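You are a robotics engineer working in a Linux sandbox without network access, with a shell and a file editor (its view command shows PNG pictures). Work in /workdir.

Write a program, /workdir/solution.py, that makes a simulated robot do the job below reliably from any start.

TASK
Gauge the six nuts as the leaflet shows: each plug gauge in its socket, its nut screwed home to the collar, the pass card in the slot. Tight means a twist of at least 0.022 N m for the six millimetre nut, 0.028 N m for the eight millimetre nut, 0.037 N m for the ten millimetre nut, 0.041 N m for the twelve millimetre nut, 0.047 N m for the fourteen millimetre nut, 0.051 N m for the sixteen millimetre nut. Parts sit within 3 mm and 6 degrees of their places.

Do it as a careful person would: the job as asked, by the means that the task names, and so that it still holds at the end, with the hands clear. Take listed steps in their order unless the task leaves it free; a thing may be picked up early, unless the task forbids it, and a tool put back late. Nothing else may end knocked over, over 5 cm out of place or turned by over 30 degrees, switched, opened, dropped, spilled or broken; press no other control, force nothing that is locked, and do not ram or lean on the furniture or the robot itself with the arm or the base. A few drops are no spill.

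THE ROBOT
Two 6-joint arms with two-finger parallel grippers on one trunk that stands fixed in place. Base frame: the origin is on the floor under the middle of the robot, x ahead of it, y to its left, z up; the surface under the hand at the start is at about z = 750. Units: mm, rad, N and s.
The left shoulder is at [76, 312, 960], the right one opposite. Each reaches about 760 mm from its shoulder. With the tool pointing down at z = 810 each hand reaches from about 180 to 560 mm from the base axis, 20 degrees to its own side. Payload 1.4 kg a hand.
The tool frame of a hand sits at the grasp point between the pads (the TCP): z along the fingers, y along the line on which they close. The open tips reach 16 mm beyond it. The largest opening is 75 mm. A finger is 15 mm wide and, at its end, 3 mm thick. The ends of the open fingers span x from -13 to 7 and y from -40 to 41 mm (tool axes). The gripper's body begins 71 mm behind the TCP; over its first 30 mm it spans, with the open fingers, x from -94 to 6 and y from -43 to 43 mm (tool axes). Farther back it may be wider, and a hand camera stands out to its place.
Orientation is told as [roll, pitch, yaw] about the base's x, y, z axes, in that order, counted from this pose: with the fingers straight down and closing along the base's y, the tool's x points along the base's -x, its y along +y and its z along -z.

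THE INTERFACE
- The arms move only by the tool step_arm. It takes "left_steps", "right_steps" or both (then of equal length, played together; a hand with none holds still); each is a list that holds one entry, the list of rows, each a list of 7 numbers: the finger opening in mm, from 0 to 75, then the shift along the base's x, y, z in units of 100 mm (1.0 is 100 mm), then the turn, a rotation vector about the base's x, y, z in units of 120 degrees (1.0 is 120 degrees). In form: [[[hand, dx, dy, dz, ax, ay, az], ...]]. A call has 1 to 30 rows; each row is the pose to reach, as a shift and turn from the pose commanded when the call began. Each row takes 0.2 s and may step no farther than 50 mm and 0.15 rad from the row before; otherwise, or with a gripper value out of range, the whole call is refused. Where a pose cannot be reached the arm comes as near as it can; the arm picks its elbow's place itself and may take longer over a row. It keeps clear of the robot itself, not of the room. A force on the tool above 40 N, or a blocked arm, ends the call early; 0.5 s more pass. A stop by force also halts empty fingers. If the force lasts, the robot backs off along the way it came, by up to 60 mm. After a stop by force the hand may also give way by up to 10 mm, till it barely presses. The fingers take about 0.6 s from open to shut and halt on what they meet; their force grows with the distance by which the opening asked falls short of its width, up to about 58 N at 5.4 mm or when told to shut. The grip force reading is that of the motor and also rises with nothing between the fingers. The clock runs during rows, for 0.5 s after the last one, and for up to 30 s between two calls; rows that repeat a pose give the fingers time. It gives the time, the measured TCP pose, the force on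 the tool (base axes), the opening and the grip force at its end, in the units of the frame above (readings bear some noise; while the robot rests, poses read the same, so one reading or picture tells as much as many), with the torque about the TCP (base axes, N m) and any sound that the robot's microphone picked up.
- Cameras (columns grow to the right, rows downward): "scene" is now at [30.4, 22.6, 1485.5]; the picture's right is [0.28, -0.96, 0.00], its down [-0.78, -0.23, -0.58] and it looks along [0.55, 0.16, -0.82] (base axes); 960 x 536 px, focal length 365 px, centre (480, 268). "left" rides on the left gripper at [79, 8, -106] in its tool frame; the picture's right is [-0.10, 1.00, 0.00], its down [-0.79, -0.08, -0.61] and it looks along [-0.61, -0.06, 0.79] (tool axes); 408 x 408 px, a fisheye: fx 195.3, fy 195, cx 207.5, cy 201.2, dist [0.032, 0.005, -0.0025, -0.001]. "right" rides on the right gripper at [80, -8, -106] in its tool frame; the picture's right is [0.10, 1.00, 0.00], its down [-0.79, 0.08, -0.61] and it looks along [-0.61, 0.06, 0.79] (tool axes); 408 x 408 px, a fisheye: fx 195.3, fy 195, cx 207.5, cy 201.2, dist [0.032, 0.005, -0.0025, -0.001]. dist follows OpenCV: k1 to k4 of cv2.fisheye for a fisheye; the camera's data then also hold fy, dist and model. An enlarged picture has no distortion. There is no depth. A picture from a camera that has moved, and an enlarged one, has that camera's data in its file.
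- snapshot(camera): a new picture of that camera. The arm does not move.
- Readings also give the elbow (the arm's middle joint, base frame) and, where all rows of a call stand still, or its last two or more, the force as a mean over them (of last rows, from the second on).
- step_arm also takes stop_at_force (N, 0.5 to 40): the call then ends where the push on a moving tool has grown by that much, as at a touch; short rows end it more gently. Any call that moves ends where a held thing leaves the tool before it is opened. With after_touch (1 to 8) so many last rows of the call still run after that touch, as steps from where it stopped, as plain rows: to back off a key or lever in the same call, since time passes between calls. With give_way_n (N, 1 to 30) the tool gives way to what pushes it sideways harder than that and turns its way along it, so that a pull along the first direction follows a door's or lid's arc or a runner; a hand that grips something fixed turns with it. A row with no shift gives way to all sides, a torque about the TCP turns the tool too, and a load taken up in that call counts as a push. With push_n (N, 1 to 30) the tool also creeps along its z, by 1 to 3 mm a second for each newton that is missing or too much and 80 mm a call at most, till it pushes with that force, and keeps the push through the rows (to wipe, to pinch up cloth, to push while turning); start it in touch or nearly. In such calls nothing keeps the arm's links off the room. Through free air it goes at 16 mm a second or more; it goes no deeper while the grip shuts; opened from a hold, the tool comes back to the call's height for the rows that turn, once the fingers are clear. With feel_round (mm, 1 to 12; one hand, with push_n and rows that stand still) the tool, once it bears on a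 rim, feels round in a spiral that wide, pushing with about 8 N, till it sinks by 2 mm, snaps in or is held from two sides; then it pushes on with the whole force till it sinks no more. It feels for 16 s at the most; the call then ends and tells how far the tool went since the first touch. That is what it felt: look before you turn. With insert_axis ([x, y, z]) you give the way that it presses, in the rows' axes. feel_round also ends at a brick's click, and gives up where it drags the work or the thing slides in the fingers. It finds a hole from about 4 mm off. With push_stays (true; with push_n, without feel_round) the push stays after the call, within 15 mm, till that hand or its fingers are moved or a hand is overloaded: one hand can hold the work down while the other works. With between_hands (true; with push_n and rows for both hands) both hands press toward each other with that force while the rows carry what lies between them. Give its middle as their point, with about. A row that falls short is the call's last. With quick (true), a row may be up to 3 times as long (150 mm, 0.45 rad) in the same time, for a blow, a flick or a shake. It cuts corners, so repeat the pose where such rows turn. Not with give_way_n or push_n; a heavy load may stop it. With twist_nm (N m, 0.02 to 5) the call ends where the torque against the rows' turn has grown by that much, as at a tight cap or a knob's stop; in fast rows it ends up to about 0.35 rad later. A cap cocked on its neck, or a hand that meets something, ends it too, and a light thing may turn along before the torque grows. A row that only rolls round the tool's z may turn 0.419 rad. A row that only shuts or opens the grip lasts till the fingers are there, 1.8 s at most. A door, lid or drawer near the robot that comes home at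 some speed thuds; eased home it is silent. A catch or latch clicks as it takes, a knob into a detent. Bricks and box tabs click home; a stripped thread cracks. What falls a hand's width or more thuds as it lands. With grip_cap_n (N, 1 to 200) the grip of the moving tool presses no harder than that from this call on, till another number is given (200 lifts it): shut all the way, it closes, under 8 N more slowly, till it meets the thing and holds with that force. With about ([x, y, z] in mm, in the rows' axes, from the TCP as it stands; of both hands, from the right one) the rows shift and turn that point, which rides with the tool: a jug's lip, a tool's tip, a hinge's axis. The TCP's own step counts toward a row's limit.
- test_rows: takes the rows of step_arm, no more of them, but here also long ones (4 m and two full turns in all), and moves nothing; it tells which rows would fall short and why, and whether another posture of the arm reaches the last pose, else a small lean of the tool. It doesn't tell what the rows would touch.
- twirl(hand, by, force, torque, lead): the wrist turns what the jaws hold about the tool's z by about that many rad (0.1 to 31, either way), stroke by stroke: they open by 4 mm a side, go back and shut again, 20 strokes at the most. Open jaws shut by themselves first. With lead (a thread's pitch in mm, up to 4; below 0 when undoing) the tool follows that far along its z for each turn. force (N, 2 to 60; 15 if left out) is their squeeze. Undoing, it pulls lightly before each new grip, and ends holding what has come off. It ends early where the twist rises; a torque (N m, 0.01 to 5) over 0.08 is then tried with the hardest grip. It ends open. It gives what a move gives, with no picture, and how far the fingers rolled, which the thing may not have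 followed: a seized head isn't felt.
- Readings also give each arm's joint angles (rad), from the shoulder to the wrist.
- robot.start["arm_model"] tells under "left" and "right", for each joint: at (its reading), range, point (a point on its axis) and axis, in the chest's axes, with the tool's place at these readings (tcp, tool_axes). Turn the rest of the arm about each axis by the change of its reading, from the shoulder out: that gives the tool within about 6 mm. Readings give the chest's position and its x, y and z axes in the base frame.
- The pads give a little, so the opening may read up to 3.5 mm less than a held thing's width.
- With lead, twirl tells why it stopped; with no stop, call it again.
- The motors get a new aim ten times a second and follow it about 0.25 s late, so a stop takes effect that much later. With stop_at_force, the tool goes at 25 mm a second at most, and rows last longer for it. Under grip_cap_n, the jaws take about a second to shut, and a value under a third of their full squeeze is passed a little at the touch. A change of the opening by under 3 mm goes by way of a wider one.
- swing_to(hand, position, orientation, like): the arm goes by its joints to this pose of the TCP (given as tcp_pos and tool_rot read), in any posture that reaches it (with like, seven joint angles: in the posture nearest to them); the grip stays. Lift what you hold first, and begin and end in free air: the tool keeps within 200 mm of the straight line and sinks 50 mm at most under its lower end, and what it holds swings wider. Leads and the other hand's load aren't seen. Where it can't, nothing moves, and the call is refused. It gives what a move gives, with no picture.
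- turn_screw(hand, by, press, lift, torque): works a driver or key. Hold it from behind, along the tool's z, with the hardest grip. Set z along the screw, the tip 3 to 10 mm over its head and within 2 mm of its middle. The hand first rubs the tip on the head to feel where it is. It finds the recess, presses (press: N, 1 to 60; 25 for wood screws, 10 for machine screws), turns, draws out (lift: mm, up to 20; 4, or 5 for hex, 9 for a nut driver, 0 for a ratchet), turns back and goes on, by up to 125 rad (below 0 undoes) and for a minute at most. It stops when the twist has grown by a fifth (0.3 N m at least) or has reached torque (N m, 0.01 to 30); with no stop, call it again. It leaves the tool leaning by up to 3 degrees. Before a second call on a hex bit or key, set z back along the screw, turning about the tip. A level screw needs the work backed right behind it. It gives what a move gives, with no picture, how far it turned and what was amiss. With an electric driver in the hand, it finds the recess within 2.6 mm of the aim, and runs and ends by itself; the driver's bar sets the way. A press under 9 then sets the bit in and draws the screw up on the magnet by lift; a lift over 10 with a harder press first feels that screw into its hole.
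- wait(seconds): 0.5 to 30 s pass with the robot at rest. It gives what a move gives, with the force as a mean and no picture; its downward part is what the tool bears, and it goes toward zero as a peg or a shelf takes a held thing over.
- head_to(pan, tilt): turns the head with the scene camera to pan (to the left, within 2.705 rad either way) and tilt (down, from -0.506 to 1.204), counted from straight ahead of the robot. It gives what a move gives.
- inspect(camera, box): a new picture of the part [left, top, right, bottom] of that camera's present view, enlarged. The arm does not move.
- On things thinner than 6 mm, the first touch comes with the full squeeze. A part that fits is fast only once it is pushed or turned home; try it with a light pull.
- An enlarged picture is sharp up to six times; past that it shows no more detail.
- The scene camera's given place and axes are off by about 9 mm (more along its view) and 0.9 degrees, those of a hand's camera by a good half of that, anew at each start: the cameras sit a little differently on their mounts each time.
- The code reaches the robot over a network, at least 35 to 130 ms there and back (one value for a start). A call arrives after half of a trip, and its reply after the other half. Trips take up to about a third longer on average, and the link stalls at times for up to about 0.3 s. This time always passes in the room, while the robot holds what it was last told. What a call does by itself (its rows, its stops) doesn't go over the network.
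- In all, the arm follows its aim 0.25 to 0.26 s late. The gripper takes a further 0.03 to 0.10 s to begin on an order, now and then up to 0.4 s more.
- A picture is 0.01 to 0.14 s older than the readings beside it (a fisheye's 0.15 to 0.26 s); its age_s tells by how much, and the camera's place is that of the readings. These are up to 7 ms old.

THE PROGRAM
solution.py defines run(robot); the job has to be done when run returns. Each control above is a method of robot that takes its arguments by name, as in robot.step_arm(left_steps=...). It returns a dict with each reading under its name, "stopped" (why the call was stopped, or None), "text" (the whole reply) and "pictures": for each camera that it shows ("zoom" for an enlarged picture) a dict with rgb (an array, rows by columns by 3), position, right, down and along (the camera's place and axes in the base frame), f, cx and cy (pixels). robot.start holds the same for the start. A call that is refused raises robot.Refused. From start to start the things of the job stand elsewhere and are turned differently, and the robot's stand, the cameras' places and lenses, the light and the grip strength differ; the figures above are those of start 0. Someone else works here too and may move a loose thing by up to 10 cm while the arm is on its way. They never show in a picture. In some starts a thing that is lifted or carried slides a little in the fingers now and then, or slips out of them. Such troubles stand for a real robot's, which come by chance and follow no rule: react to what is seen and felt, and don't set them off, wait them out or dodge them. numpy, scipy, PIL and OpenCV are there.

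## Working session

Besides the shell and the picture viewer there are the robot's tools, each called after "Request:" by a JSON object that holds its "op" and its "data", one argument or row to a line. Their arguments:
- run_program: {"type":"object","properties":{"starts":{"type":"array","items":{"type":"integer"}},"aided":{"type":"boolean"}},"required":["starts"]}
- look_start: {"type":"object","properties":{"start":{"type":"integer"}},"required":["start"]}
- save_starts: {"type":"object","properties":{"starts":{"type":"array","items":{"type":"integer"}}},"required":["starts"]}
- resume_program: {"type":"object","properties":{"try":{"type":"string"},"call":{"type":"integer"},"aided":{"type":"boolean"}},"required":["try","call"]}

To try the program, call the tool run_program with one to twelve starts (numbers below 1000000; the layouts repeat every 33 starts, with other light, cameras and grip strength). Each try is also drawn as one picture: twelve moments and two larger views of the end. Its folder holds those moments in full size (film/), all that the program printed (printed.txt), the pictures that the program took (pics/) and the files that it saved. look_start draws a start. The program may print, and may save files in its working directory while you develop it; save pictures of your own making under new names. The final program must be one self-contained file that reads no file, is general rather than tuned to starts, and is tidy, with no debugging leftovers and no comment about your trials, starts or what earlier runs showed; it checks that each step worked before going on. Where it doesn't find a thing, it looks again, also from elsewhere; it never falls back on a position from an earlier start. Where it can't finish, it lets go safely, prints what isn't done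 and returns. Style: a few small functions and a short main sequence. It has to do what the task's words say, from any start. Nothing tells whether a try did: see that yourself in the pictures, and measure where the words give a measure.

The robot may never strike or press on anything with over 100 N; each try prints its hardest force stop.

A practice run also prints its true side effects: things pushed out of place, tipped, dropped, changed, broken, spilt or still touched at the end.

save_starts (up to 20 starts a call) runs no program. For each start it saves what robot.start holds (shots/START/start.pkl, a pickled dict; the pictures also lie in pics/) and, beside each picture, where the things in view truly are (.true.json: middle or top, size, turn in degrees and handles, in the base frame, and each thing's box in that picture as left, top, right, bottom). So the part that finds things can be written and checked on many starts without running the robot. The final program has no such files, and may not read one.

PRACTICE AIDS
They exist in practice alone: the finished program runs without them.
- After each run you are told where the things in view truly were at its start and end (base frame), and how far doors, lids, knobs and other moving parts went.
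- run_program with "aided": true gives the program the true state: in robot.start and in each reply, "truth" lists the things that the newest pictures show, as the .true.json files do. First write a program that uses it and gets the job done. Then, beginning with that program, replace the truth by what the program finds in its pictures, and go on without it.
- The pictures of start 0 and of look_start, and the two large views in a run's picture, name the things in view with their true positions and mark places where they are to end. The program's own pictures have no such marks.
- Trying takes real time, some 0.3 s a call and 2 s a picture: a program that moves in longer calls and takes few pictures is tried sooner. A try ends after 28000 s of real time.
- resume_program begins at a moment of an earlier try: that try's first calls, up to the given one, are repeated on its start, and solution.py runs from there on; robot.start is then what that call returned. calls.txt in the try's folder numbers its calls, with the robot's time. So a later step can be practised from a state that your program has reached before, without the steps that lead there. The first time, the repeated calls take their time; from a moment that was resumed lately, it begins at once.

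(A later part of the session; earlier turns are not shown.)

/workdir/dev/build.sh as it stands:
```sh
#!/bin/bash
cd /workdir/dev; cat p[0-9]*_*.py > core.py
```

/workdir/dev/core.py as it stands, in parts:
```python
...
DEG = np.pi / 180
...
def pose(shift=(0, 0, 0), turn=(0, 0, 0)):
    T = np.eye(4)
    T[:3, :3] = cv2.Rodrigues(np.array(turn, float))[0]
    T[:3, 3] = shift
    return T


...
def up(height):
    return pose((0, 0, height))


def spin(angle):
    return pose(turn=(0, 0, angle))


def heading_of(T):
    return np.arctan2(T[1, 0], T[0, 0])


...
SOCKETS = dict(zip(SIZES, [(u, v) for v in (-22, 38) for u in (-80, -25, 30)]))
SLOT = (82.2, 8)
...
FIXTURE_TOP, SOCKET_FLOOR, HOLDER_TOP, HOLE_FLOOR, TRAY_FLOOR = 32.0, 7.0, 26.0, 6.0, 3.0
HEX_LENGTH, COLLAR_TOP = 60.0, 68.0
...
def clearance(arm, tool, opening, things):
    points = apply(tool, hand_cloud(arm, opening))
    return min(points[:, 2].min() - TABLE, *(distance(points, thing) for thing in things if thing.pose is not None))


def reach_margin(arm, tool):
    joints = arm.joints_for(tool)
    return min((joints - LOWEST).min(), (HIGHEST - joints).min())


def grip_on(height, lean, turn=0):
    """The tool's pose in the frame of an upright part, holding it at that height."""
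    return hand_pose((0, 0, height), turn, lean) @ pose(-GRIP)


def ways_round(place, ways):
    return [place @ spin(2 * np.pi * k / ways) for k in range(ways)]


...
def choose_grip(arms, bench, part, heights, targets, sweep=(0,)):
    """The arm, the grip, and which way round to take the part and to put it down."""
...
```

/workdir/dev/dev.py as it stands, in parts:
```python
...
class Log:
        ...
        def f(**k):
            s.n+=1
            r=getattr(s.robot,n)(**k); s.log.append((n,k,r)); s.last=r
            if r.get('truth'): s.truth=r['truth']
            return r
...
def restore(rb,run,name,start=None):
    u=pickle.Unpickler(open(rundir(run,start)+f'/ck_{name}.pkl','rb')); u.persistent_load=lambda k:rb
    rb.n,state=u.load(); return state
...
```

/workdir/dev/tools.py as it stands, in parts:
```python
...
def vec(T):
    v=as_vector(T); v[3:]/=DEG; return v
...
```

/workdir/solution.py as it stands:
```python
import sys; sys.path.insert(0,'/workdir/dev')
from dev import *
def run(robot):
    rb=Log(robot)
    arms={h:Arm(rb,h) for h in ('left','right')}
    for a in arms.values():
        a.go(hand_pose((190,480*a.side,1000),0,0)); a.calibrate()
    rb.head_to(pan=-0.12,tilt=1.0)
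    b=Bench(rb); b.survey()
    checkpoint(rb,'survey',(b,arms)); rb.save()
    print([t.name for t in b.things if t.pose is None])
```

```bash
cd /workdir; for r in 008 009 010; do echo "=== $r"; cat runs/${r}_start0/solution.py; done
```

```text
=== 008
import sys; sys.path.insert(0,'/workdir/dev')
from dev import *
def run(robot):
    rb=Log(robot)
    try: main(rb)
    finally: rb.save()
def main(rb):
    b,arms=restore(rb,7,'placed')
    L=arms['left']; a=arms['right']; g=b.gauges[16]; n=b.nuts[16]; F=b.fixture; lean=32*DEG
    g.pose=F.pose@pose((*SOCKETS[16],5))
    fix(rb,b,L,[F],apply(g.pose,(0,0,55)),loose={g:(1,1,3,.01,.01,.05)},half=55)
    L.go(up(60)@L.tool,hand_pose((300,300,1000),0,.3),hand_pose((190,480,1000),0,0))
    G=grip_on(24,lean); n.pose=facing(a,n.pose); pick=n.pose@G
    print('clear',clearance(a,pick,40,[t for t in b.things if t is not n]),reach_margin(a,pick))
    a.go(hand_pose((300,-300,1000),0,.3),up(100)@pick,opening=40)
    H=[b.tray,*b.on_tray]; mid=apply(n.pose,(0,0,24))
    fix(rb,b,a,H,mid,True)
    a.go(up(45)@pick); a.settle(up(45)@pick,1.5)
    fix(rb,b,a,H,mid,loose={n:ON_TABLE})
    pick=n.pose@G; a.settle(up(45)@pick,1.5); a.go(pick); a.settle(pick,1); rep(rb,a,'down',pick)
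    a.follow([a.tool]*4,0,grip_cap_n=25); rep(rb,a,'shut',pick)
    fix(rb,b,a,[t for t in H if t is not n],mid,loose={n:ON_TABLE})
    a.held,a.in_hand=n,inv(a.tool)@n.pose; print('in hand',vec(inv(G)@inv(a.in_hand)),vec(a.in_hand@G))
    top=apply(g.pose,(0,0,80)); rad=np.arctan2(top[1]+300,top[0]-60)
    seat=lambda z,ang: pose(apply(g.pose,(0,0,80+z)),(0,0,rad+ang*DEG))@inv(a.in_hand)
    a.go(up(130)@pick,seat(45,30))
    fix(rb,b,a,[F],top,True)
    for k in range(2):
        a.go(seat(6,30)); a.settle(seat(6,30),1); rep(rb,a,'hover',seat(6,30))
        fix(rb,b,a,[F],top+(0,0,10),loose={g:(.5,.5,1,.01,.01,.05),n:(1,1,1,.02,.02,.02)},half=55)
    print(truth(rb,'purple'),vec(g.pose)); print(truth(rb,'sixteen'),vec(n.pose))
    checkpoint(rb,'nuthover',(b,arms))
    a.settle(seat(6,30),1); z0=6
    for z in (3,1,-1,-3,-5,-7):
        a.follow(between(seat(z0,30),seat(z,30),.7),start=True); z0=z; rep(rb,a,f'z{z}',seat(0,30))
    fix(rb,b,a,[F],top+(0,0,10),loose={g:(.5,.5,1,.01,.01,.05),n:(1,1,1,.02,.02,.02)},half=55)
    print(truth(rb,'purple'),vec(g.pose)); print(truth(rb,'sixteen'),vec(n.pose))
    checkpoint(rb,'nuton',(b,arms))
    for ang in (30,15,0,-15):
        a.follow([seat(z,ang-d) for d in (5,10,15)],start=True); rep(rb,a,f'a{ang-15}',seat(0,ang-15))
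    fix(rb,b,a,[F],top+(0,0,10),loose={g:(.5,.5,1,.01,.01,.05),n:(1,1,1,.02,.02,.02)},half=55)
    print(truth(rb,'purple'),vec(g.pose)); print(truth(rb,'sixteen'),vec(n.pose))
    checkpoint(rb,'turned',(b,arms))
=== 009
import sys; sys.path.insert(0,'/workdir/dev')
from dev import *
def run(robot):
    rb=Log(robot)
    try: main(rb)
    finally: rb.save()
def main(rb):
    b,arms=restore(rb,8,'nuton')
    a=arms['right']; g=b.gauges[16]; n=b.nuts[16]; F=b.fixture; lean=32*DEG
    top=apply(g.pose,(0,0,80)); rad=np.arctan2(top[1]+300,top[0]-60); H=inv(a.in_hand)
    seat=lambda z,ang: pose(top+(0,0,z),(0,0,rad+ang*DEG))@H
    def look():
        fix(rb,b,a,[F],top+(0,0,10),loose={g:(.5,.5,1,.01,.01,.05),n:(1,1,1,.02,.02,.05)},half=55)
        t=truth(rb,'sixteen'); print('    nut',t['centre'],t['yaw'],t['tilt'],truth(rb,'purple')['yaw'],vec(inv(g.pose)@n.pose))
    z0=-7
    for z in (-9,-11,-13,-15):
        a.follow(between(seat(z0,30),seat(z,30),.7),start=True); z0=z; rep(rb,a,f'z{z}',seat(0,30))
    look()
    for ang in (30,15,0,-15):
        a.follow([seat(z,ang-d) for d in (5,10,15)],start=True); rep(rb,a,f'a{ang-15}',seat(0,ang-15))
    look()
    checkpoint(rb,'turned',(b,arms))
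    a.follow(between(seat(z,-30),seat(-5,-30),2),start=True); rep(rb,a,'ease',seat(0,-30))
    a.held=None
    a.follow([seat(-5,-30)]*3,40,start=True); rep(rb,a,'open',seat(0,-30))
    look()
    for k in range(4):
        a.follow([seat(-5,-30+d) for d in np.arange(7.5,61,7.5)],40,start=True); rep(rb,a,'back',seat(0,30))
        a.follow([seat(-5,30)]*2,0,start=True); rep(rb,a,'shut',seat(0,30))
        a.follow([seat(-7,30-d) for d in np.arange(7.5,61,7.5)],0,start=True); rep(rb,a,'turn',seat(0,-30))
        a.follow([seat(-5,-30)]*2,40,start=True)
        n.pose=n.pose; look()
    checkpoint(rb,'turned2',(b,arms))
=== 010
import sys; sys.path.insert(0,'/workdir/dev')
from dev import *
def run(robot):
    rb=Log(robot)
    try: main(rb)
    finally: rb.save()
def main(rb):
    b,arms=restore(rb,9,'turned2')
    a=arms['right']; g=b.gauges[16]; n=b.nuts[16]; F=b.fixture; lean=32*DEG
    top=apply(g.pose,(0,0,80)); rad=np.arctan2(top[1]+300,top[0]-60); H=inv(a.in_hand)
    off=np.array([-4.5,-3,-4])
    seat=lambda z,ang: pose(top+off+(0,0,z),(0,0,rad+ang*DEG))@H
    n.pose=pose(top+(0,0,-2.6),(0,0,heading_of(n.pose)))
    def look():
        fix(rb,b,a,[F],top+(0,0,10),loose={g:(.5,.5,1,.01,.01,.05),n:(1,1,1,.02,.02,.05)},half=55)
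        t=truth(rb,'sixteen'); print('    nut',t['centre'],t['yaw'],t['tilt'],truth(rb,'purple')['yaw'],vec(inv(g.pose)@n.pose))
    z=-5; t0=time.time(); stuck=0
    for k in range(36):
        path=[seat(z,-30)]+[seat(z,-30+d) for d in np.arange(7.5,61,7.5)]+[seat(z,30)]*2+[seat(z,30-d) for d in np.arange(7.5,31,7.5)]
        a.follow(path,[36]*10+[0]*5,start=True,grip_cap_n=12); g1=a.gap; m1=a.reply['right_torque'][2]
        a.follow([seat(z,-d) for d in np.arange(7.5,31,7.5)],0,start=True); z-=1/3; n.pose=up(-1/3)@n.pose
        L=[l for l in a.reply['text'].split('\n') if not l.startswith(('t:','left_','right_','chest','head','left joints','right joints'))]
        print(k,g1,a.gap,m1,a.reply['right_torque'][2],a.reply['right_gripper_force'],(a.tool[:3,3]-seat(z,-30)[:3,3]+off).round(1),L or '')
        if max(g1,a.gap)>24.6: stuck+=1
        if k%10==9: look()
        if stuck==3: break
    print(time.time()-t0,a.reply['t'])
    a.follow([seat(z,-30)]*2,36,start=True); look()
    checkpoint(rb,'home',(b,arms))
    for cap in (12,25,58):
        path=[seat(z,-30+d) for d in np.arange(7.5,61,7.5)]+[seat(z,30)]*2
        a.follow(path,[36]*9+[0],start=True,grip_cap_n=cap)
        o=[]
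        for d in range(5,61,5):
            a.follow([seat(z,30-d)],0,start=True); o.append((a.gap,a.reply['right_torque'][2]))
            L=[l for l in a.reply['text'].split('\n') if not l.startswith(('t:','left_','right_','chest','head','left joints','right joints'))]
            if L: o.append(L)
        print(cap,o); a.follow([seat(z,-30)]*2,36,start=True); look()
```

```bash
cd /workdir; for r in 008 009; do echo "=== $r"; cat runs/${r}_start0/printed.txt | cut -c1-220 | head -70; done; tail -40 runs/010_start0/printed.txt | cut -c1-200
```

```text
=== 008
68 fix [ 0.07  0.14 -0.68 -0.01 -0.17  0.02] [0.96, 0.77] [-0.06  0.08 -0.22  0.02  0.05 -0.12]
clear 12.62978701734625 1.2580767827234463
71 fix [ 9.33 -4.82 -8.85  0.83 -1.91 -2.12] [1.0]
76 fix [ 0.04  0.3  -0.04 -0.01 -0.13 -0.07] [1.0, 0.77] [0.02 0.01 0.   0.   0.   0.11]
81 down miss [ 0.21  0.48 -0.16  0.18  0.12 -0.05] F [-0.8  0.5 -0.4] Mz 0.01 gap 40.1  
82 shut miss [-0.29  0.3  -0.36  0.12  0.02 -0.  ] F [0.6 0.2 0.3] Mz -0.05 gap 23.8  
84 fix [-0.02  0.    0.5  -0.11  0.02 -0.08] [1.0, 0.78] [1.62 0.08 0.   0.   0.   0.8 ]
in hand [ 1.87  0.12 -0.27  0.23  0.1   0.65] [-1.88 -0.1   0.27 -0.23 -0.1  -0.65]
86 fix [ 3.69  1.91  1.6   0.14  0.33 -0.08] [0.97]
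92 hover miss [-0.36 -0.92  0.1  -0.19  0.08  0.07] F [-7.  -3.  -3.1] Mz 0.04 gap 23.8  
94 fix [ 1.09 -1.04  0.39 -0.09 -0.08 -0.06] [0.96, 0.9, 0.91] [ 0.06  0.13  0.17  0.   -0.13 -0.82] [-1.64  0.47  0.14  0.45  0.56  0.11]
95 hover miss [ 0.84  0.26  0.08 -0.04 -0.03  0.26] F [-1.5 -0.7 -2.3] Mz 0.02 gap 23.8  
97 fix [ 0.18  0.1  -0.46 -0.02 -0.04  0.04] [0.96, 0.9, 0.85] [ 0.07  0.06 -0.23  0.11 -0.04 -0.09] [-0.71  0.18 -0.25  0.14 -0.25  0.05]
{'name': 'purple plug gauge', 'centre': [526.0, -20.0, 797.0], 'size': [24.0, 21.0, 80.0], 'yaw': -91.0, 'tilt': 0, 'foot_top_z': [757.0, 837.0]} [514.86 -20.52 754.72   0.01  -0.2  -90.34]
{'name': 'sixteen millimetre nut', 'centre': [526.0, -22.0, 868.0], 'size': [28.0, 24.0, 48.0], 'yaw': 1.0, 'tilt': 1, 'foot_top_z': [844.0, 892.0]} [514.82 -20.89 841.08   0.26  -0.17  61.87]
CHECKPOINT nuthover 97
98 z3 miss [ 1.25  0.1   8.07  0.26 -0.28  0.24] F [-0.5 -0.3 -1. ] Mz 0.02 gap 23.8  
99 z1 miss [ 2.03  0.58  8.48  0.35 -0.45  0.32] F [ 0.5 -0.6 -0.8] Mz -0.02 gap 23.8  
100 z-1 miss [ 1.57  0.9   5.69  0.31 -0.42  0.3 ] F [-0.3 -0.2 -0.2] Mz 0.01 gap 23.8  
101 z-3 miss [ 0.99  0.8   3.09  0.19 -0.29  0.27] F [-2.1 -1.  -1.2] Mz 0.06 gap 23.8  
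102 z-5 miss [ 0.94  1.25  1.49  0.36 -0.35  0.36] F [ 0.6 -0.9 -0.9] Mz 0.02 gap 23.8  
103 z-7 miss [ 0.25  0.71 -1.04  0.15 -0.04  0.35] F [-0.3  0.1  0. ] Mz 0.02 gap 23.8  
105 fix [ 0.13  0.03 -0.41 -0.03 -0.01  0.03] [0.97, 0.87, 0.87] [ 0.07 -0.02  0.   -0.13 -0.03  0.93] [-0.52 -0.53  0.5   0.03  0.18 -0.21]
{'name': 'purple plug gauge', 'centre': [526.0, -20.0, 797.0], 'size': [24.0, 21.0, 80.0], 'yaw': -90.0, 'tilt': 0, 'foot_top_z': [757.0, 837.0]} [514.84 -20.59 754.72  -0.12  -0.13 -89.41]
{'name': 'sixteen millimetre nut', 'centre': [526.0, -20.0, 861.0], 'size': [28.0, 24.0, 48.0], 'yaw': 1.0, 'tilt': 0, 'foot_top_z': [837.0, 885.0]} [514.94 -20.52 834.47   0.09   0.07  61.71]
CHECKPOINT nuton 105
106 a15 miss [ 0.18  0.31 -0.   -0.17 -0.33 -0.02] F [3.2 1.4 0.9] Mz 0.06 gap 23.8  
107 a0 miss [ 0.25  0.88 -0.45 -0.36 -0.37  0.15] F [-3.  -2.3 -0.2] Mz 0.07 gap 23.8  
108 a-15 miss [ 0.47  1.07  0.28 -0.59 -0.49  0.16] F [ 5.2  2.7 -0.1] Mz 0.08 gap 23.8  
109 a-30 miss [ 1.03  1.2  -0.68 -1.05 -0.26  0.45] F [-8.6 -7.6 -2. ] Mz 0.09 gap 23.8  
111 fix [ 1.41  0.95 -0.98  0.05  0.11 -0.44] [0.99, 0.84, 0.9] [-0.25 -0.24  0.29  0.32 -0.87 -1.38] [ 0.17  0.11  0.33 -0.15  0.29  0.21]
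{'name': 'purple plug gauge', 'centre': [526.0, -19.0, 797.0], 'size': [24.0, 21.0, 80.0], 'yaw': -92.0, 'tilt': 1, 'foot_top_z': [757.0, 838.0]} [514.6  -20.33 755.01  -0.54  -1.07 -90.79]
{'name': 'sixteen millimetre nut', 'centre': [526.0, -18.0, 861.0], 'size': [28.0, 24.0, 48.0], 'yaw': -58.0, 'tilt': 1, 'foot_top_z': [836.0, 885.0]} [514.37 -18.79 834.44  -1.5    0.15   2.58]
CHECKPOINT turned 111
=== 009
106 z-9 miss [ 0.04  0.01 -0.43 -0.01  0.02  0.05] F [0.6 0.8 1.9] Mz 0.04 gap 23.8  
107 z-11 miss [ 0.04  0.01 -0.63 -0.01  0.02  0.05] F [-0.6 -1.   0.8] Mz 0.02 gap 23.8  
108 z-13 miss [ 0.33  0.37 -1.03  0.09 -0.04  0.1 ] F [0.7 0.7 3.1] Mz 0.0 gap 23.8  
109 z-15 miss [ 0.52  0.5  -1.08  0.29 -0.28 -0.13] F [ 1.5 -1.1  3.8] Mz 0.02 gap 23.8  
111 fix [-0.01  0.03 -0.22 -0.01 -0.01  0.02] [0.96, 0.87, 0.86] [ 0.03  0.09  0.23  0.   -0.24  0.07] [-0.25  0.18  0.66  0.    0.66 -0.14]
    nut [527.0, -19.0, 861.0] 1.0 0 -90.0 [ -0.13   0.22  79.56   0.14   0.12 150.64]
112 a15 miss [ 0.8   1.22  0.14  0.13 -0.7  -0.17] F [7.8 2.7 2.4] Mz 0.08 gap 23.8  
113 a0 miss [ 1.16  1.08 -0.45 -0.15 -1.11  0.01] F [-3.7 -2.6  1.5] Mz 0.06 gap 23.8  
114 a-15 miss [ 0.89  1.26 -0.41 -0.42 -1.28  0.4 ] F [-4.1 -3.8 -0.2] Mz 0.01 gap 23.8  
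115 a-30 miss [ 2.02 -0.03 -0.75 -1.03 -1.12  0.32] F [-8.  -6.1 -0.5] Mz 0.02 gap 23.8  
117 fix [ 1.22  1.33 -0.87  0.04  0.05 -0.5 ] [0.98, 0.82, 0.93] [-0.26 -0.08  0.14  0.11 -0.79 -0.39] [-0.19  1.07 -0.49 -0.29  0.92  0.49]
    nut [526.0, -18.0, 861.0] -58.0 1 -91.0 [-0.2   0.73 79.11 -0.88  0.12 92.37]
CHECKPOINT turned 117
118 ease miss [ 0.76  2.08 -0.42 -1.48 -0.77  0.29] F [-8.7 -6.9 -2.6] Mz 0.03 gap 23.8  
119 open miss [ 0.5   2.73 -0.05 -1.23 -0.61  0.34] F [-2.3 -1.6 -0.4] Mz 0.04 gap 39.8  
121 fix [ 0.16 -0.54  0.37  0.07  0.04  0.08] [0.99, 0.89, 0.4] [ 0.38 -0.25 -0.05  0.3   0.91  0.24] [ 0.39 -0.22 -0.79  0.11  0.13  0.04]
    nut [526.0, -20.0, 860.0] -58.0 0 -90.0 [-2.32  1.9  78.65 -2.2  -0.01 91.73]
122 back miss [ 3.78  4.49  5.05  0.93 -1.37  0.11] F [-7.6 -3.1 -0.6] Mz -0.09 gap 39.8  
123 shut miss [ 2.81  4.59  4.04  1.18 -1.2   0.19] F [-1.5  0.4  0.5] Mz 0.02 gap 23.8  
124 turn miss [ 6.09  1.48  3.78 -0.79 -1.83  0.28] F [2.6 1.6 1.7] Mz 0.06 gap 23.8  
127 fix [ 0.1   0.06  0.26  0.07 -0.05  0.06] [0.99, 0.83, 0.39] [ 0.09 -0.03 -0.09  0.02  0.09 -2.85] [-0.14 -0.12 -0.61 -0.18 -0.46 -1.65]
    nut [526.0, -20.0, 860.0] -119.0 0 -93.0 [-2.47  1.69 78.13 -2.05 -0.64 92.94]
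128 back miss [ 4.03  4.77  6.08  1.13 -1.5   0.02] F [-9.4 -4.2 -0.5] Mz -0.08 gap 39.6  
129 shut miss [ 3.04  4.57  5.73  1.33 -1.18  0.1 ] F [-1.2  0.6 -0.3] Mz -0.04 gap 23.8  
130 turn miss [ 5.73  0.94  5.81 -0.86 -1.82  0.22] F [ 3.2  2.9 -0.3] Mz 0.01 gap 23.8  
133 fix [-0.13  0.42 -0.28 -0.04  0.04  0.03] [0.99, 0.89, 0.39] [-0.18 -0.08  0.29 -0.01  0.02  0.08] [-0.46  0.14 -0.3   0.16  0.71 -2.29]
    nut [526.0, -20.0, 860.0] -179.0 0 -93.0 [-2.42  1.29 77.55 -2.48 -0.03 90.56]
134 back miss [ 4.07  5.21  6.62  1.03 -1.71  0.06] F [9.4 3.6 0.1] Mz -0.05 gap 39.6  
135 shut miss [ 2.88  5.3   5.91  1.28 -1.08  0.16] F [-2.4 -1.   0.1] Mz 0.0 gap 23.8  
136 turn miss [ 5.87  1.97  5.36 -0.91 -1.67  0.16] F [-7.7 -6.6  0. ] Mz 0.03 gap 23.8  
139 fix [-0.19 -0.17 -0.01  0.01  0.02  0.01] [0.99, 0.87, 0.42] [ 0.03  0.02 -0.07  0.03  0.02  0.38] [ 0.25 -0.33 -0.32 -0.16 -0.01  0.54]
    nut [526.0, -20.0, 859.0] 121.0 0 -92.0 [-2.14  1.56 77.3  -2.63 -0.14 90.71]
140 back miss [ 4.14  4.65  6.18  0.95 -1.82 -0.06] F [-4.2 -2.7  0.7] Mz -0.06 gap 39.6  
141 shut miss [ 3.13  5.24  6.44  1.23 -1.14  0.13] F [1.8 1.3 1.6] Mz -0.03 gap 23.8  
142 turn miss [ 5.93  2.02  6.25 -0.77 -2.06  0.23] F [-6.1 -5.   0.4] Mz 0.09 gap 23.8  
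145 fix [-0.3  -0.58  0.2   0.01  0.03  0.04] [0.99, 0.85, 0.46] [ 0.   -0.01  0.13 -0.03  0.02 -0.3 ] [ 0.52 -0.65  0.19 -0.67 -1.    0.03]
    nut [526.0, -20.0, 859.0] 61.0 0 -93.0 [-1.54  2.06 77.37 -2.36 -1.49 91.06]
CHECKPOINT turned2 145
    nut [526.0, -20.0, 856.0] -178.0 0 -94.0 [-0.05  1.07 74.09 -0.62  0.51 94.93]
10 23.8 23.8 0.09 0.11 15.1 [0.9 2.5 6.4] 
11 24.0 24.0 0.09 0.06 15.7 [1.3 1.7 8. ] 
12 23.8 23.8 0.12 0.09 11.4 [2.1 1.4 8. ] 
13 24.0 24.0 0.07 0.06 16.3 [2.1 1.3 7.3] 
14 24.0 24.0 0.04 0.0 11.6 [1.7 0.1 6.9] 
15 24.0 24.0 0.05 0.07 12.3 [1.7 1.5 8.4] 
16 24.0 24.0 0.06 0.03 15.5 [1.  1.5 7.5] 
17 24.0 24.0 0.1 0.07 15.5 [1.4 1.3 7.3] 
18 24.0 24.0 0.1 0.1 16.0 [1.3 1.4 7. ] 
19 24.0 24.0 0.1 0.11 15.6 [2.1 1.6 9.1] 
189 fix [ 0.09  0.28  0.14 -0.17  0.1  -0.33] [0.99, 0.45, 0.74] [ 0.59  0.21  0.1  -0.37  0.42  0.19] [ 1.04 -0.97 -0.42  0.04  0.47 -0.17]
    nut [526.0, -20.0, 852.0] -59.0 0 -94.0 [-0.27  1.49 70.24 -1.04  0.28 94.57]
20 23.8 23.8 0.08 0.07 15.6 [1.1 0.9 7.5] 
21 24.0 24.0 0.06 0.08 11.7 [0.9 1.5 6.8] 
22 24.0 24.0 0.05 0.08 15.1 [1.7 2.2 8.9] 
23 24.0 24.0 0.11 0.07 15.1 [0.8 1.4 6.3] 
24 24.0 24.0 0.08 0.12 15.2 [0.4 1.8 8.3] 
25 24.0 24.0 0.1 0.04 15.1 [1.2 1.9 8.5] 
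26 24.0 24.0 0.05 0.12 15.5 [0.9 1.8 7.6] 
27 24.0 24.0 -0.04 0.06 15.9 [1.8 1.3 8.6] 
28 24.0 24.0 0.08 0.08 15.5 [1.6 1.  7.6] 
29 24.0 27.4 0.15 0.2 15.1 [1.  2.2 7.2] 
211 fix [-0.15 -0.64 -0.22 -0.16 -0.01  0.24] [0.99, 0.96, 0.54] [-0.52 -0.2  -0.23  0.25 -0.48 -0.31] [-0.55  0.54  0.49  0.06 -0.32  0.41]
    nut [526.0, -20.0, 849.0] 87.0 0 -94.0 [ 0.32  1.4  67.62 -0.52  0.66 95.3 ]
30 24.0 27.4 0.02 0.24 13.1 [4.8 1.7 7.4] 
31 24.0 27.4 0.09 0.2 11.3 [4.8 1.6 7.6] 
257.14573645591736 351.3
218 fix [-0.06 -0.16  0.1   0.3  -0.11  0.15] [1.0, 0.94, 0.53] [-0.02 -0.01 -0.13 -0.02  0.04  0.12] [-1.56 -0.37  0.82 -0.04 -0.04  4.35]
    nut [526.0, -20.0, 849.0] 88.0 0 -94.0 [ 0.81 -0.13 67.91 -0.52  0.57 99.54]
CHECKPOINT home 218
12 [(27.6, 0.21), (27.4, 0.2), (26.9, 0.14), (24.7, -0.03), (24.0, 0.01), (24.0, 0.03), (24.0, 0.15), (24.7, 0.25), (25.4, 0.28), (26.2, 0.33), (26.9, 0.28), (27.1, 0.28)]
234 fix [ 0.36  0.84 -0.14  0.   -0.06 -0.04] [0.99, 0.94, 0.62] [-0.01 -0.01 -0.    0.02  0.01 -0.32] [ 1.14  0.08 -0.2  -0.16 -0.11  4.53]
    nut [526.0, -20.0, 849.0] 88.0 0 -94.0 [  0.52   1.01  67.71  -0.55   0.38 104.39]
25 [(27.4, 0.2), (27.1, 0.2), (26.9, 0.16), (24.0, 0.05), (23.8, 0.12), (23.8, 0.17), (23.8, 0.23), (24.0, 0.36), (24.7, 0.51), (25.7, 0.46), (26.2, 0.47), (26.9, 0.34)]
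250 fix [-0.2  -0.54  0.15  0.04  0.03  0.01] [0.99, 0.91, 0.61] [-0.04 -0.01  0.02 -0.02  0.01 -0.12] [0.22 0.1  0.03 0.08 0.04 1.63]
    nut [526.0, -20.0, 849.0] 88.0 0 -94.0 [  0.39   1.2   67.72  -0.52   0.46 106.14]
58 [(26.9, 0.49), (26.9, 0.48), (25.7, 0.01), (23.5, 0.11), (23.5, 0.18), (23.5, 0.22), (23.5, 0.34), (23.5, 0.64), (23.8, 0.83), (24.7, 1.0), (25.2, 0.96), (25.7, 0.85)]
266 fix [ 0.18  0.43 -0.26 -0.02 -0.02 -0.04] [1.0, 0.96, 0.67] [-0.01 -0.    0.01  0.   -0.    0.99] [-0.15  0.7  -0.01  0.14  0.03 10.91]
    nut [526.0, -20.0, 849.0] 89.0 0 -93.0 [ -0.21   0.87  67.69  -0.42   0.69 116.06]
```

```bash
cd /workdir; ls runs/001_start0/pics | head -40; cat runs/001_start0/solution.py | head -40; ls shots | head -30
```

```text
000_left.json
000_left.png
000_right.json
000_right.png
000_scene.json
000_scene.png
001_zoom.json
001_zoom.png
002_zoom.json
002_zoom.png
003_zoom.json
003_zoom.png
004_zoom.json
004_zoom.png
005_zoom.json
005_zoom.png
006_zoom.json
006_zoom.png
007_zoom.json
007_zoom.png
008_zoom.json
008_zoom.png
import pickle
def run(robot):
    s = robot.start
    print({k:(v if k not in('pictures',) else list(v)) for k,v in s.items()})
    for box in ([450,100,680,285],[460,120,570,200],[550,130,670,215],[450,175,560,255],[540,190,650,280],[405,245,495,360],[480,255,605,340],[625,280,720,392]):
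        r = robot.inspect(camera="scene", box=box)
        print(r['text'])
        print({k:(v if k!='rgb' else v.shape) for k,v in r['pictures']['zoom'].items()})
0
1
10
11
2
3
4
5
6
7
8
9
```

View /workdir/runs/001_start0/pics/001_zoom.png

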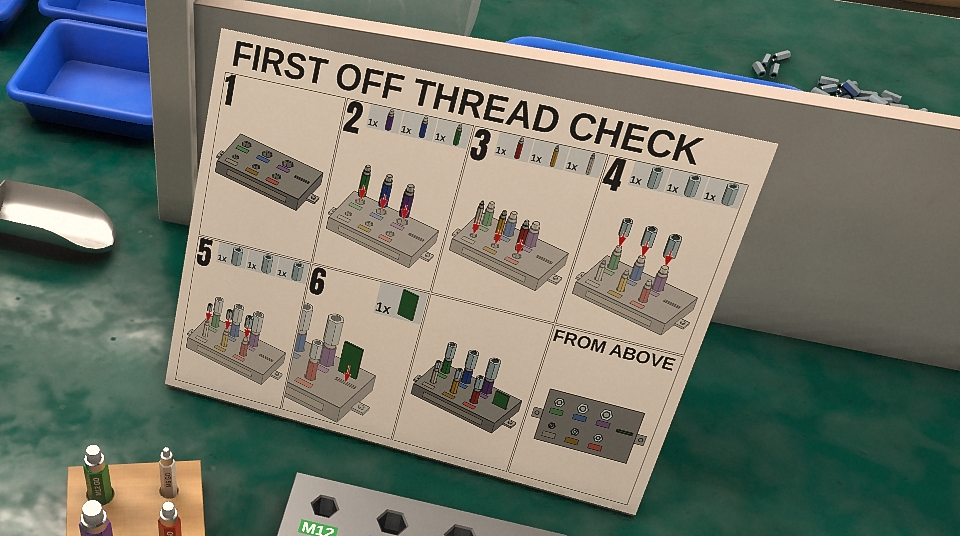

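View /workdir/runs/001_start0/pics/004_zoom.png

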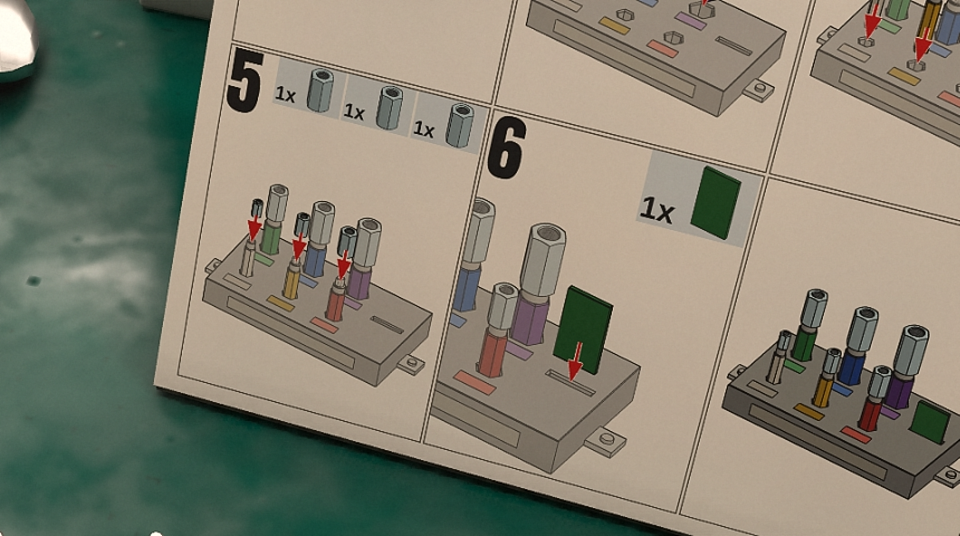

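View /workdir/runs/001_start0/pics/006_zoom.png

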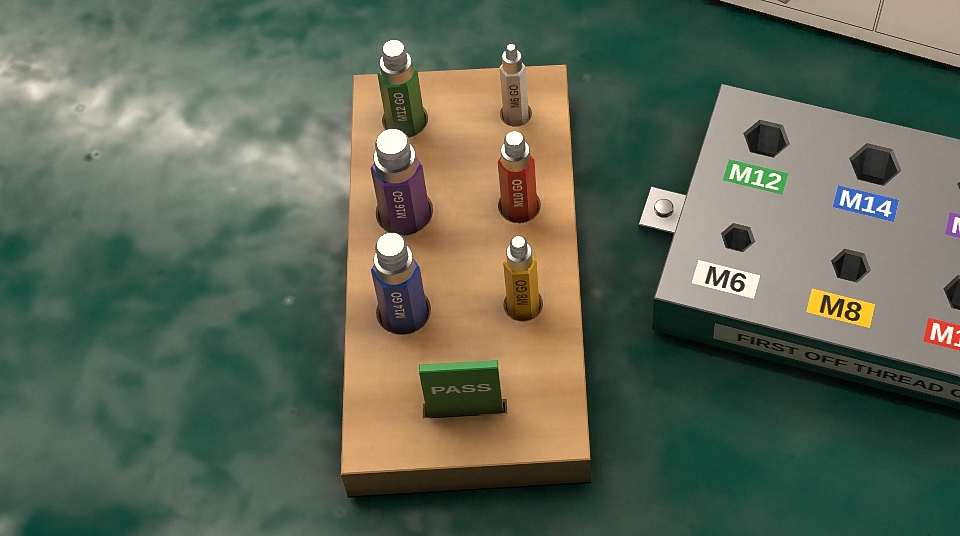

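```bash
cd /workdir/dev; ./build.sh; cat > t_plan.py <<'E'
from dev import *
class RB: pass
for st in range(66,78):
    b,arms=restore(RB(),11,'survey',st); A=list(arms.values()); F=b.fixture; t0=time.time(); out=[]
    def show(tag,f):
        try:
            m,a,g,s,t=f(); lean=np.arctan2(g[0,2],-g[2,2])/DEG
            out.append(f'{tag}:{a.name[0]}{lean:.0f}/{m:.0f}'); return t
        except Trouble as e: out.append(f'{tag}:FAIL')
    for s in (16,14,12,10,8,6):
        g=b.gauges[s]; place=F.pose@pose((*SOCKETS[s],SOCKET_FLOOR))
        show(f'g{s}',lambda:choose_grip(A,b,g,(45,52),ways_round(place,6))); g.pose=place
    for s in (12,14,16,6,8,10):
        n=b.nuts[s]; g=b.gauges[s]; place=g.pose@up(COLLAR_TOP)
        bb=copy.copy(b); bb.things=[t for t in b.things if t is not g]
        show(f'n{s}',lambda:choose_grip(A,bb,n,(n.length*.6,),ways_round(place,24),np.array([-30,0,30])*DEG)); n.pose=place
    place=F.pose@pose((*SLOT,SOCKET_FLOOR))
    show('card',lambda:choose_grip(A,b,b.card,(50,),ways_round(place,2)))
    print(st,' '.join(out),round(time.time()-t0))
E
python3 t_plan.py
```

```text
66 g16:l36/13 g14:l28/13 g12:l24/13 g10:l24/13 g8:l24/13 g6:l24/14 n12:r52/12 n14:r32/13 n16:r24/13 n6:r28/1 n8:r24/5 n10:r20/9 card:r44/11 3
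67 g16:r24/13 g14:r20/13 g12:r32/11 g10:r24/13 g8:r24/13 g6:r28/13 n12:r24/13 n14:r24/14 n16:r24/14 n6:r20/1 n8:r24/4 n10:r20/9 card:r32/9 4
68 g16:r48/1 g14:l40/11 g12:l32/12 g10:r40/12 g8:l32/13 g6:l28/13 n12:r24/13 n14:r20/7 n16:r24/14 n6:r24/1 n8:r20/5 n10:r20/3 card:r36/11 4
69 g16:r40/6 g14:l40/12 g12:l32/13 g10:r36/13 g8:r28/13 g6:l24/13 n12:r20/12 n14:r24/14 n16:r24/14 n6:r20/1 n8:r20/5 n10:r24/5 card:r28/12 4
70 g16:l36/11 g14:l28/12 g12:l24/12 g10:l28/13 g8:l24/13 g6:l24/13 n12:r24/10 n14:r36/13 n16:r24/13 n6:r20/1 n8:r20/5 n10:r20/7 card:r40/11 4
71 g16:r44/5 g14:r40/8 g12:l36/8 g10:r40/13 g8:r32/13 g6:l28/13 n12:r44/8 n14:r36/13 n16:r32/12 n6:r32/0 n8:r24/5 n10:r20/9 card:r48/11 2
72 g16:r48/11 g14:r40/11 g12:r52/6 g10:r36/12 g8:r28/13 g6:l40/12 n12:r40/3 n14:r28/13 n16:r24/14 n6:r20/-0 n8:r20/5 n10:r20/9 card:FAIL 3
73 g16:r52/11 g14:l36/11 g12:l28/12 g10:l32/13 g8:l24/13 g6:l24/13 n12:l48/6 n14:r28/13 n16:r24/13 n6:r24/-1 n8:r20/5 n10:r20/9 card:r28/12 3
74 g16:r44/5 g14:l48/12 g12:l40/11 g10:r40/13 g8:r32/13 g6:l28/13 n12:r36/7 n14:r32/11 n16:r28/13 n6:r24/1 n8:r20/5 n10:r20/7 card:r52/5 3
75 g16:l44/11 g14:l36/13 g12:l36/11 g10:l32/13 g8:l28/13 g6:l32/13 n12:l36/8 n14:r44/12 n16:r36/8 n6:r52/0 n8:r32/5 n10:r24/9 card:FAIL 2
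76 g16:r36/12 g14:r40/11 g12:r48/11 g10:r24/13 g8:r24/13 g6:r32/13 n12:r32/12 n14:r28/13 n16:r24/13 n6:r24/-3 n8:r20/5 n10:r24/9 card:FAIL 3
77 g16:r48/12 g14:l40/11 g12:l32/12 g10:l40/12 g8:l32/13 g6:l24/13 n12:r24/13 n14:r24/14 n16:r24/14 n6:r24/1 n8:r24/5 n10:r20/9 card:r32/12 3
```

```bash
cd /workdir/dev; cat > t_card.py <<'E'
from dev import *
class RB: pass
for st in range(66,78):
    b,arms=restore(RB(),11,'survey',st); A=list(arms.values()); F=b.fixture
    for s in SIZES:
        g=b.gauges[s]; g.pose=F.pose@pose((*SOCKETS[s],SOCKET_FLOOR)); b.nuts[s].pose=g.pose@up(COLLAR_TOP)
    place=F.pose@pose((*SLOT,SOCKET_FLOOR)); things=[t for t in b.things if t is not b.card]
    print(st,'card',vec(b.card.pose)[[0,1,5]],'slot',vec(place)[[0,1,5]])
    if st not in (72,75,76,74): continue
    for a in A:
      for k in (0,1):
        for name,P in (('src',b.card.pose),('dst',place)):
            P=P@spin(np.pi*k)
            o=[]
            for lean in range(-20,81,10):
                G=grip_on(50,lean*DEG); T=P@G
                o.append('%4.0f/%3.0f'%(70*min(reach_margin(a,T),reach_margin(a,up(45)@T)),clearance(a,T,16,things)))
            print('  ',a.name[0],name,'%5.0f'%(heading_of(P)/DEG),' '.join(o))
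E
python3 t_card.py
```

```text
66 card [347.21 179.24 -70.42] slot [494.7  -81.03 -90.28]
67 card [316.84   8.65 -75.89] slot [ 502.91 -226.37  -90.62]
68 card [392.15 131.58 -87.69] slot [ 489.11 -184.51  -90.28]
69 card [355.56 112.87 -76.19] slot [ 447.92 -222.51  -89.63]
70 card [363.77 183.58 -91.12] slot [ 441.88 -155.76  -89.74]
71 card [386.53  92.91 -68.17] slot [ 544.18 -138.65  -90.45]
72 card [ 404.98   93.64 -102.3 ] slot [ 549.5  -232.34  -90.75]
   l src  -102   20/ 21   28/ 21   35/ 21   41/ 20   46/ 20   49/ 19   46/ 20   41/ 20   34/ 21   22/ -5   -0/-31
   l dst   -91  -18/ 16  -18/ 16  -18/ 16  -18/ 15  -18/  5  -18/ -4  -18/ -9  -18/ -9  -18/-10  -18/-16  -18/-29
   l src    78   29/ 21   24/ 21   19/ 21   14/ 20    7/ 20    0/ 19   -8/ 20  -19/ 20  -31/ 21  -54/ -4  -74/-30
   l dst    89  -18/-12  -18/-12  -20/-10  -22/ -5  -26/  4  -31/ 14  -36/ 15  -46/ 15  -57/ 10  -68/ -5  -79/-29
   r src  -102  -35/ 21  -35/ 21  -37/ 21  -40/ 20  -43/ 20  -47/ 19  -51/ 20  -56/ 20  -62/ 21  -71/ -4  -81/-31
   r dst   -91   22/ 16   20/ 16   17/ 16   13/ 15    6/  5   -6/ -4  -20/ -9  -27/ -9  -37/-10  -50/-16  -68/-29
   r src    78  -20/ 21  -18/ 21  -18/ 21  -18/ 20   29/ 20   54/ 19   72/ 20   75/ 20   69/ 21   51/ -4   24/-30
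   r dst    89  -18/-12    2/-12   11/-10   16/ -5   19/  4   21/ 14   20/ 15   17/ 15   10/ 11   -7/ -5  -44/-29
73 card [325.56 149.15 -87.45] slot [ 507.71 -120.63  -89.7 ]
74 card [375.44 115.59 -73.75] slot [ 543.59 -167.13  -90.04]
   l src   -74   11/ 21   25/ 21   38/ 21   51/ 20   63/ 20   64/ 19   55/ 20   46/ 20   39/ 21   33/ -4   16/-30
   l dst   -90  -18/ 16  -18/ 16  -18/ 16  -18/ 15  -18/  5  -18/ -4  -18/ -9  -18/ -9  -18/-10   18/-16   31/-29
   l src   106   -8/ 21  -12/ 21  -16/ 21  -21/ 20  -27/ 20  -33/ 19  -40/ 20  -47/ 20  -54/ 21  -70/ -4  -79/-30
   l dst    90  -18/-12  -18/-12  -18/-10  -19/ -5  -23/  4  -28/ 14  -36/ 15  -46/ 15  -56/ 16  -67/ -3  -79/-29
   r src   -74    0/ 21   -2/ 21   -5/ 21  -18/ 20  -19/ 20  -27/ 19  -36/ 20  -45/ 20  -55/ 21  -66/ -4  -78/-31
   r dst   -90   28/ 16   23/ 16   16/ 16    8/ 15   -8/  5  -18/ -4  -24/ -9  -32/ -9  -43/-10  -56/-16  -72/-30
   r src   106  -18/ 21  -18/ 21  -18/ 21  -18/ 20   19/ 20   39/ 19   54/ 20   54/ 20   43/ 21   33/ -4   24/-31
   r dst    90  -18/-12  -18/-12   -7/-10   14/ -5   21/  4   27/ 14   30/ 15   32/ 15   32/ 11   22/ -3    9/-30
75 card [ 473.3   263.66 -120.37] slot [551.73 -74.62 -89.95]
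   l src  -120   19/ 21   15/ 21   10/ 21    5/ 20   -2/ 20   -9/ 19  -17/ 20  -27/ 20  -53/ 21  -64/ -6  -76/-32
   l dst   -90  -18/ 16  -18/ 16  -18/ 16  -18/ 15  -18/  5  -18/ -4  -18/ -9   -7/ -9   26/-10   36/-16   28/-29
   l src    60   10/ 21   21/ 21   31/ 21   39/ 20   47/ 20   54/ 19   58/ 20   49/ 20   36/ 21   23/ -3   11/-29
   l dst    90  -18/-12  -18/-12  -18/-10  -18/ -5  -18/  4  -25/ 14  -34/ 15  -43/ 15  -54/ 15  -66/ -3  -78/-29
   r src  -120  -68/ 21  -68/ 21  -68/ 21  -68/ 20  -69/ 20  -70/ 19  -71/ 20  -72/ 20  -73/ 21  -74/ -4  -82/-31
   r dst   -90   16/ 16    8/ 16  -18/ 16  -18/ 15  -18/  5  -21/ -4  -29/ -9  -38/ -9  -49/-10  -61/-16  -75/-28
   r src    60  -20/ 21  -18/ 21  -18/ 21  -18/ 20  -18/ 20  -18/ 19  -18/ 20  -18/ 20   24/ 21   44/ -1   53/-28
   r dst    90  -18/-12  -18/-12  -18/-10  -18/ -5  -18/  4    8/ 14   24/ 15   35/ 15   36/ 12   24/ -4   13/-28
76 card [ 363.74   88.11 -105.56] slot [ 544.84 -233.24  -90.33]
   l src  -106   26/ 21   33/ 21   40/ 21   45/ 20   50/ 20   51/ 19   46/ 20   40/ 20   32/ 21   20/ -4   -7/-30
   l dst   -90  -18/ 16  -18/ 16  -18/ 16  -18/ 15  -18/  5  -18/ -4  -18/ -9  -18/ -9  -18/-10  -18/-16  -18/-29
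   l src    74   30/ 21   24/ 21   19/ 21   13/ 20    6/ 20   -2/ 19  -11/ 20  -21/ 20  -33/ 21  -46/ -4  -61/-30
   l dst    90  -18/-12  -19/-12  -21/-10  -23/ -5  -27/  4  -32/ 14  -37/ 15  -46/ 15  -57/ 16  -68/ -3  -79/-29
   r src  -106  -43/ 21  -44/ 21  -46/ 21  -48/ 20  -51/ 20  -54/ 19  -57/ 20  -61/ 20  -64/ 21  -72/ -3  -81/-30
   r dst   -90   23/ 16   22/ 16   19/ 16   15/ 15    8/  5   -1/ -4  -19/ -9  -26/ -9  -36/-10  -50/-16  -68/-28
   r src    74  -22/ 21  -18/ 21  -18/ 21   22/ 20   50/ 20   71/ 19   87/ 20   74/ 20   63/ 21   40/ -3   13/-29
   r dst    90   -9/-12    7/-12   14/-10   18/ -5   21/  4   22/ 14   21/ 15   17/ 15   10/ 16   -7/ -2  -45/-28
77 card [ 338.63  169.13 -101.26] slot [ 492.   -190.93  -90.23]
```

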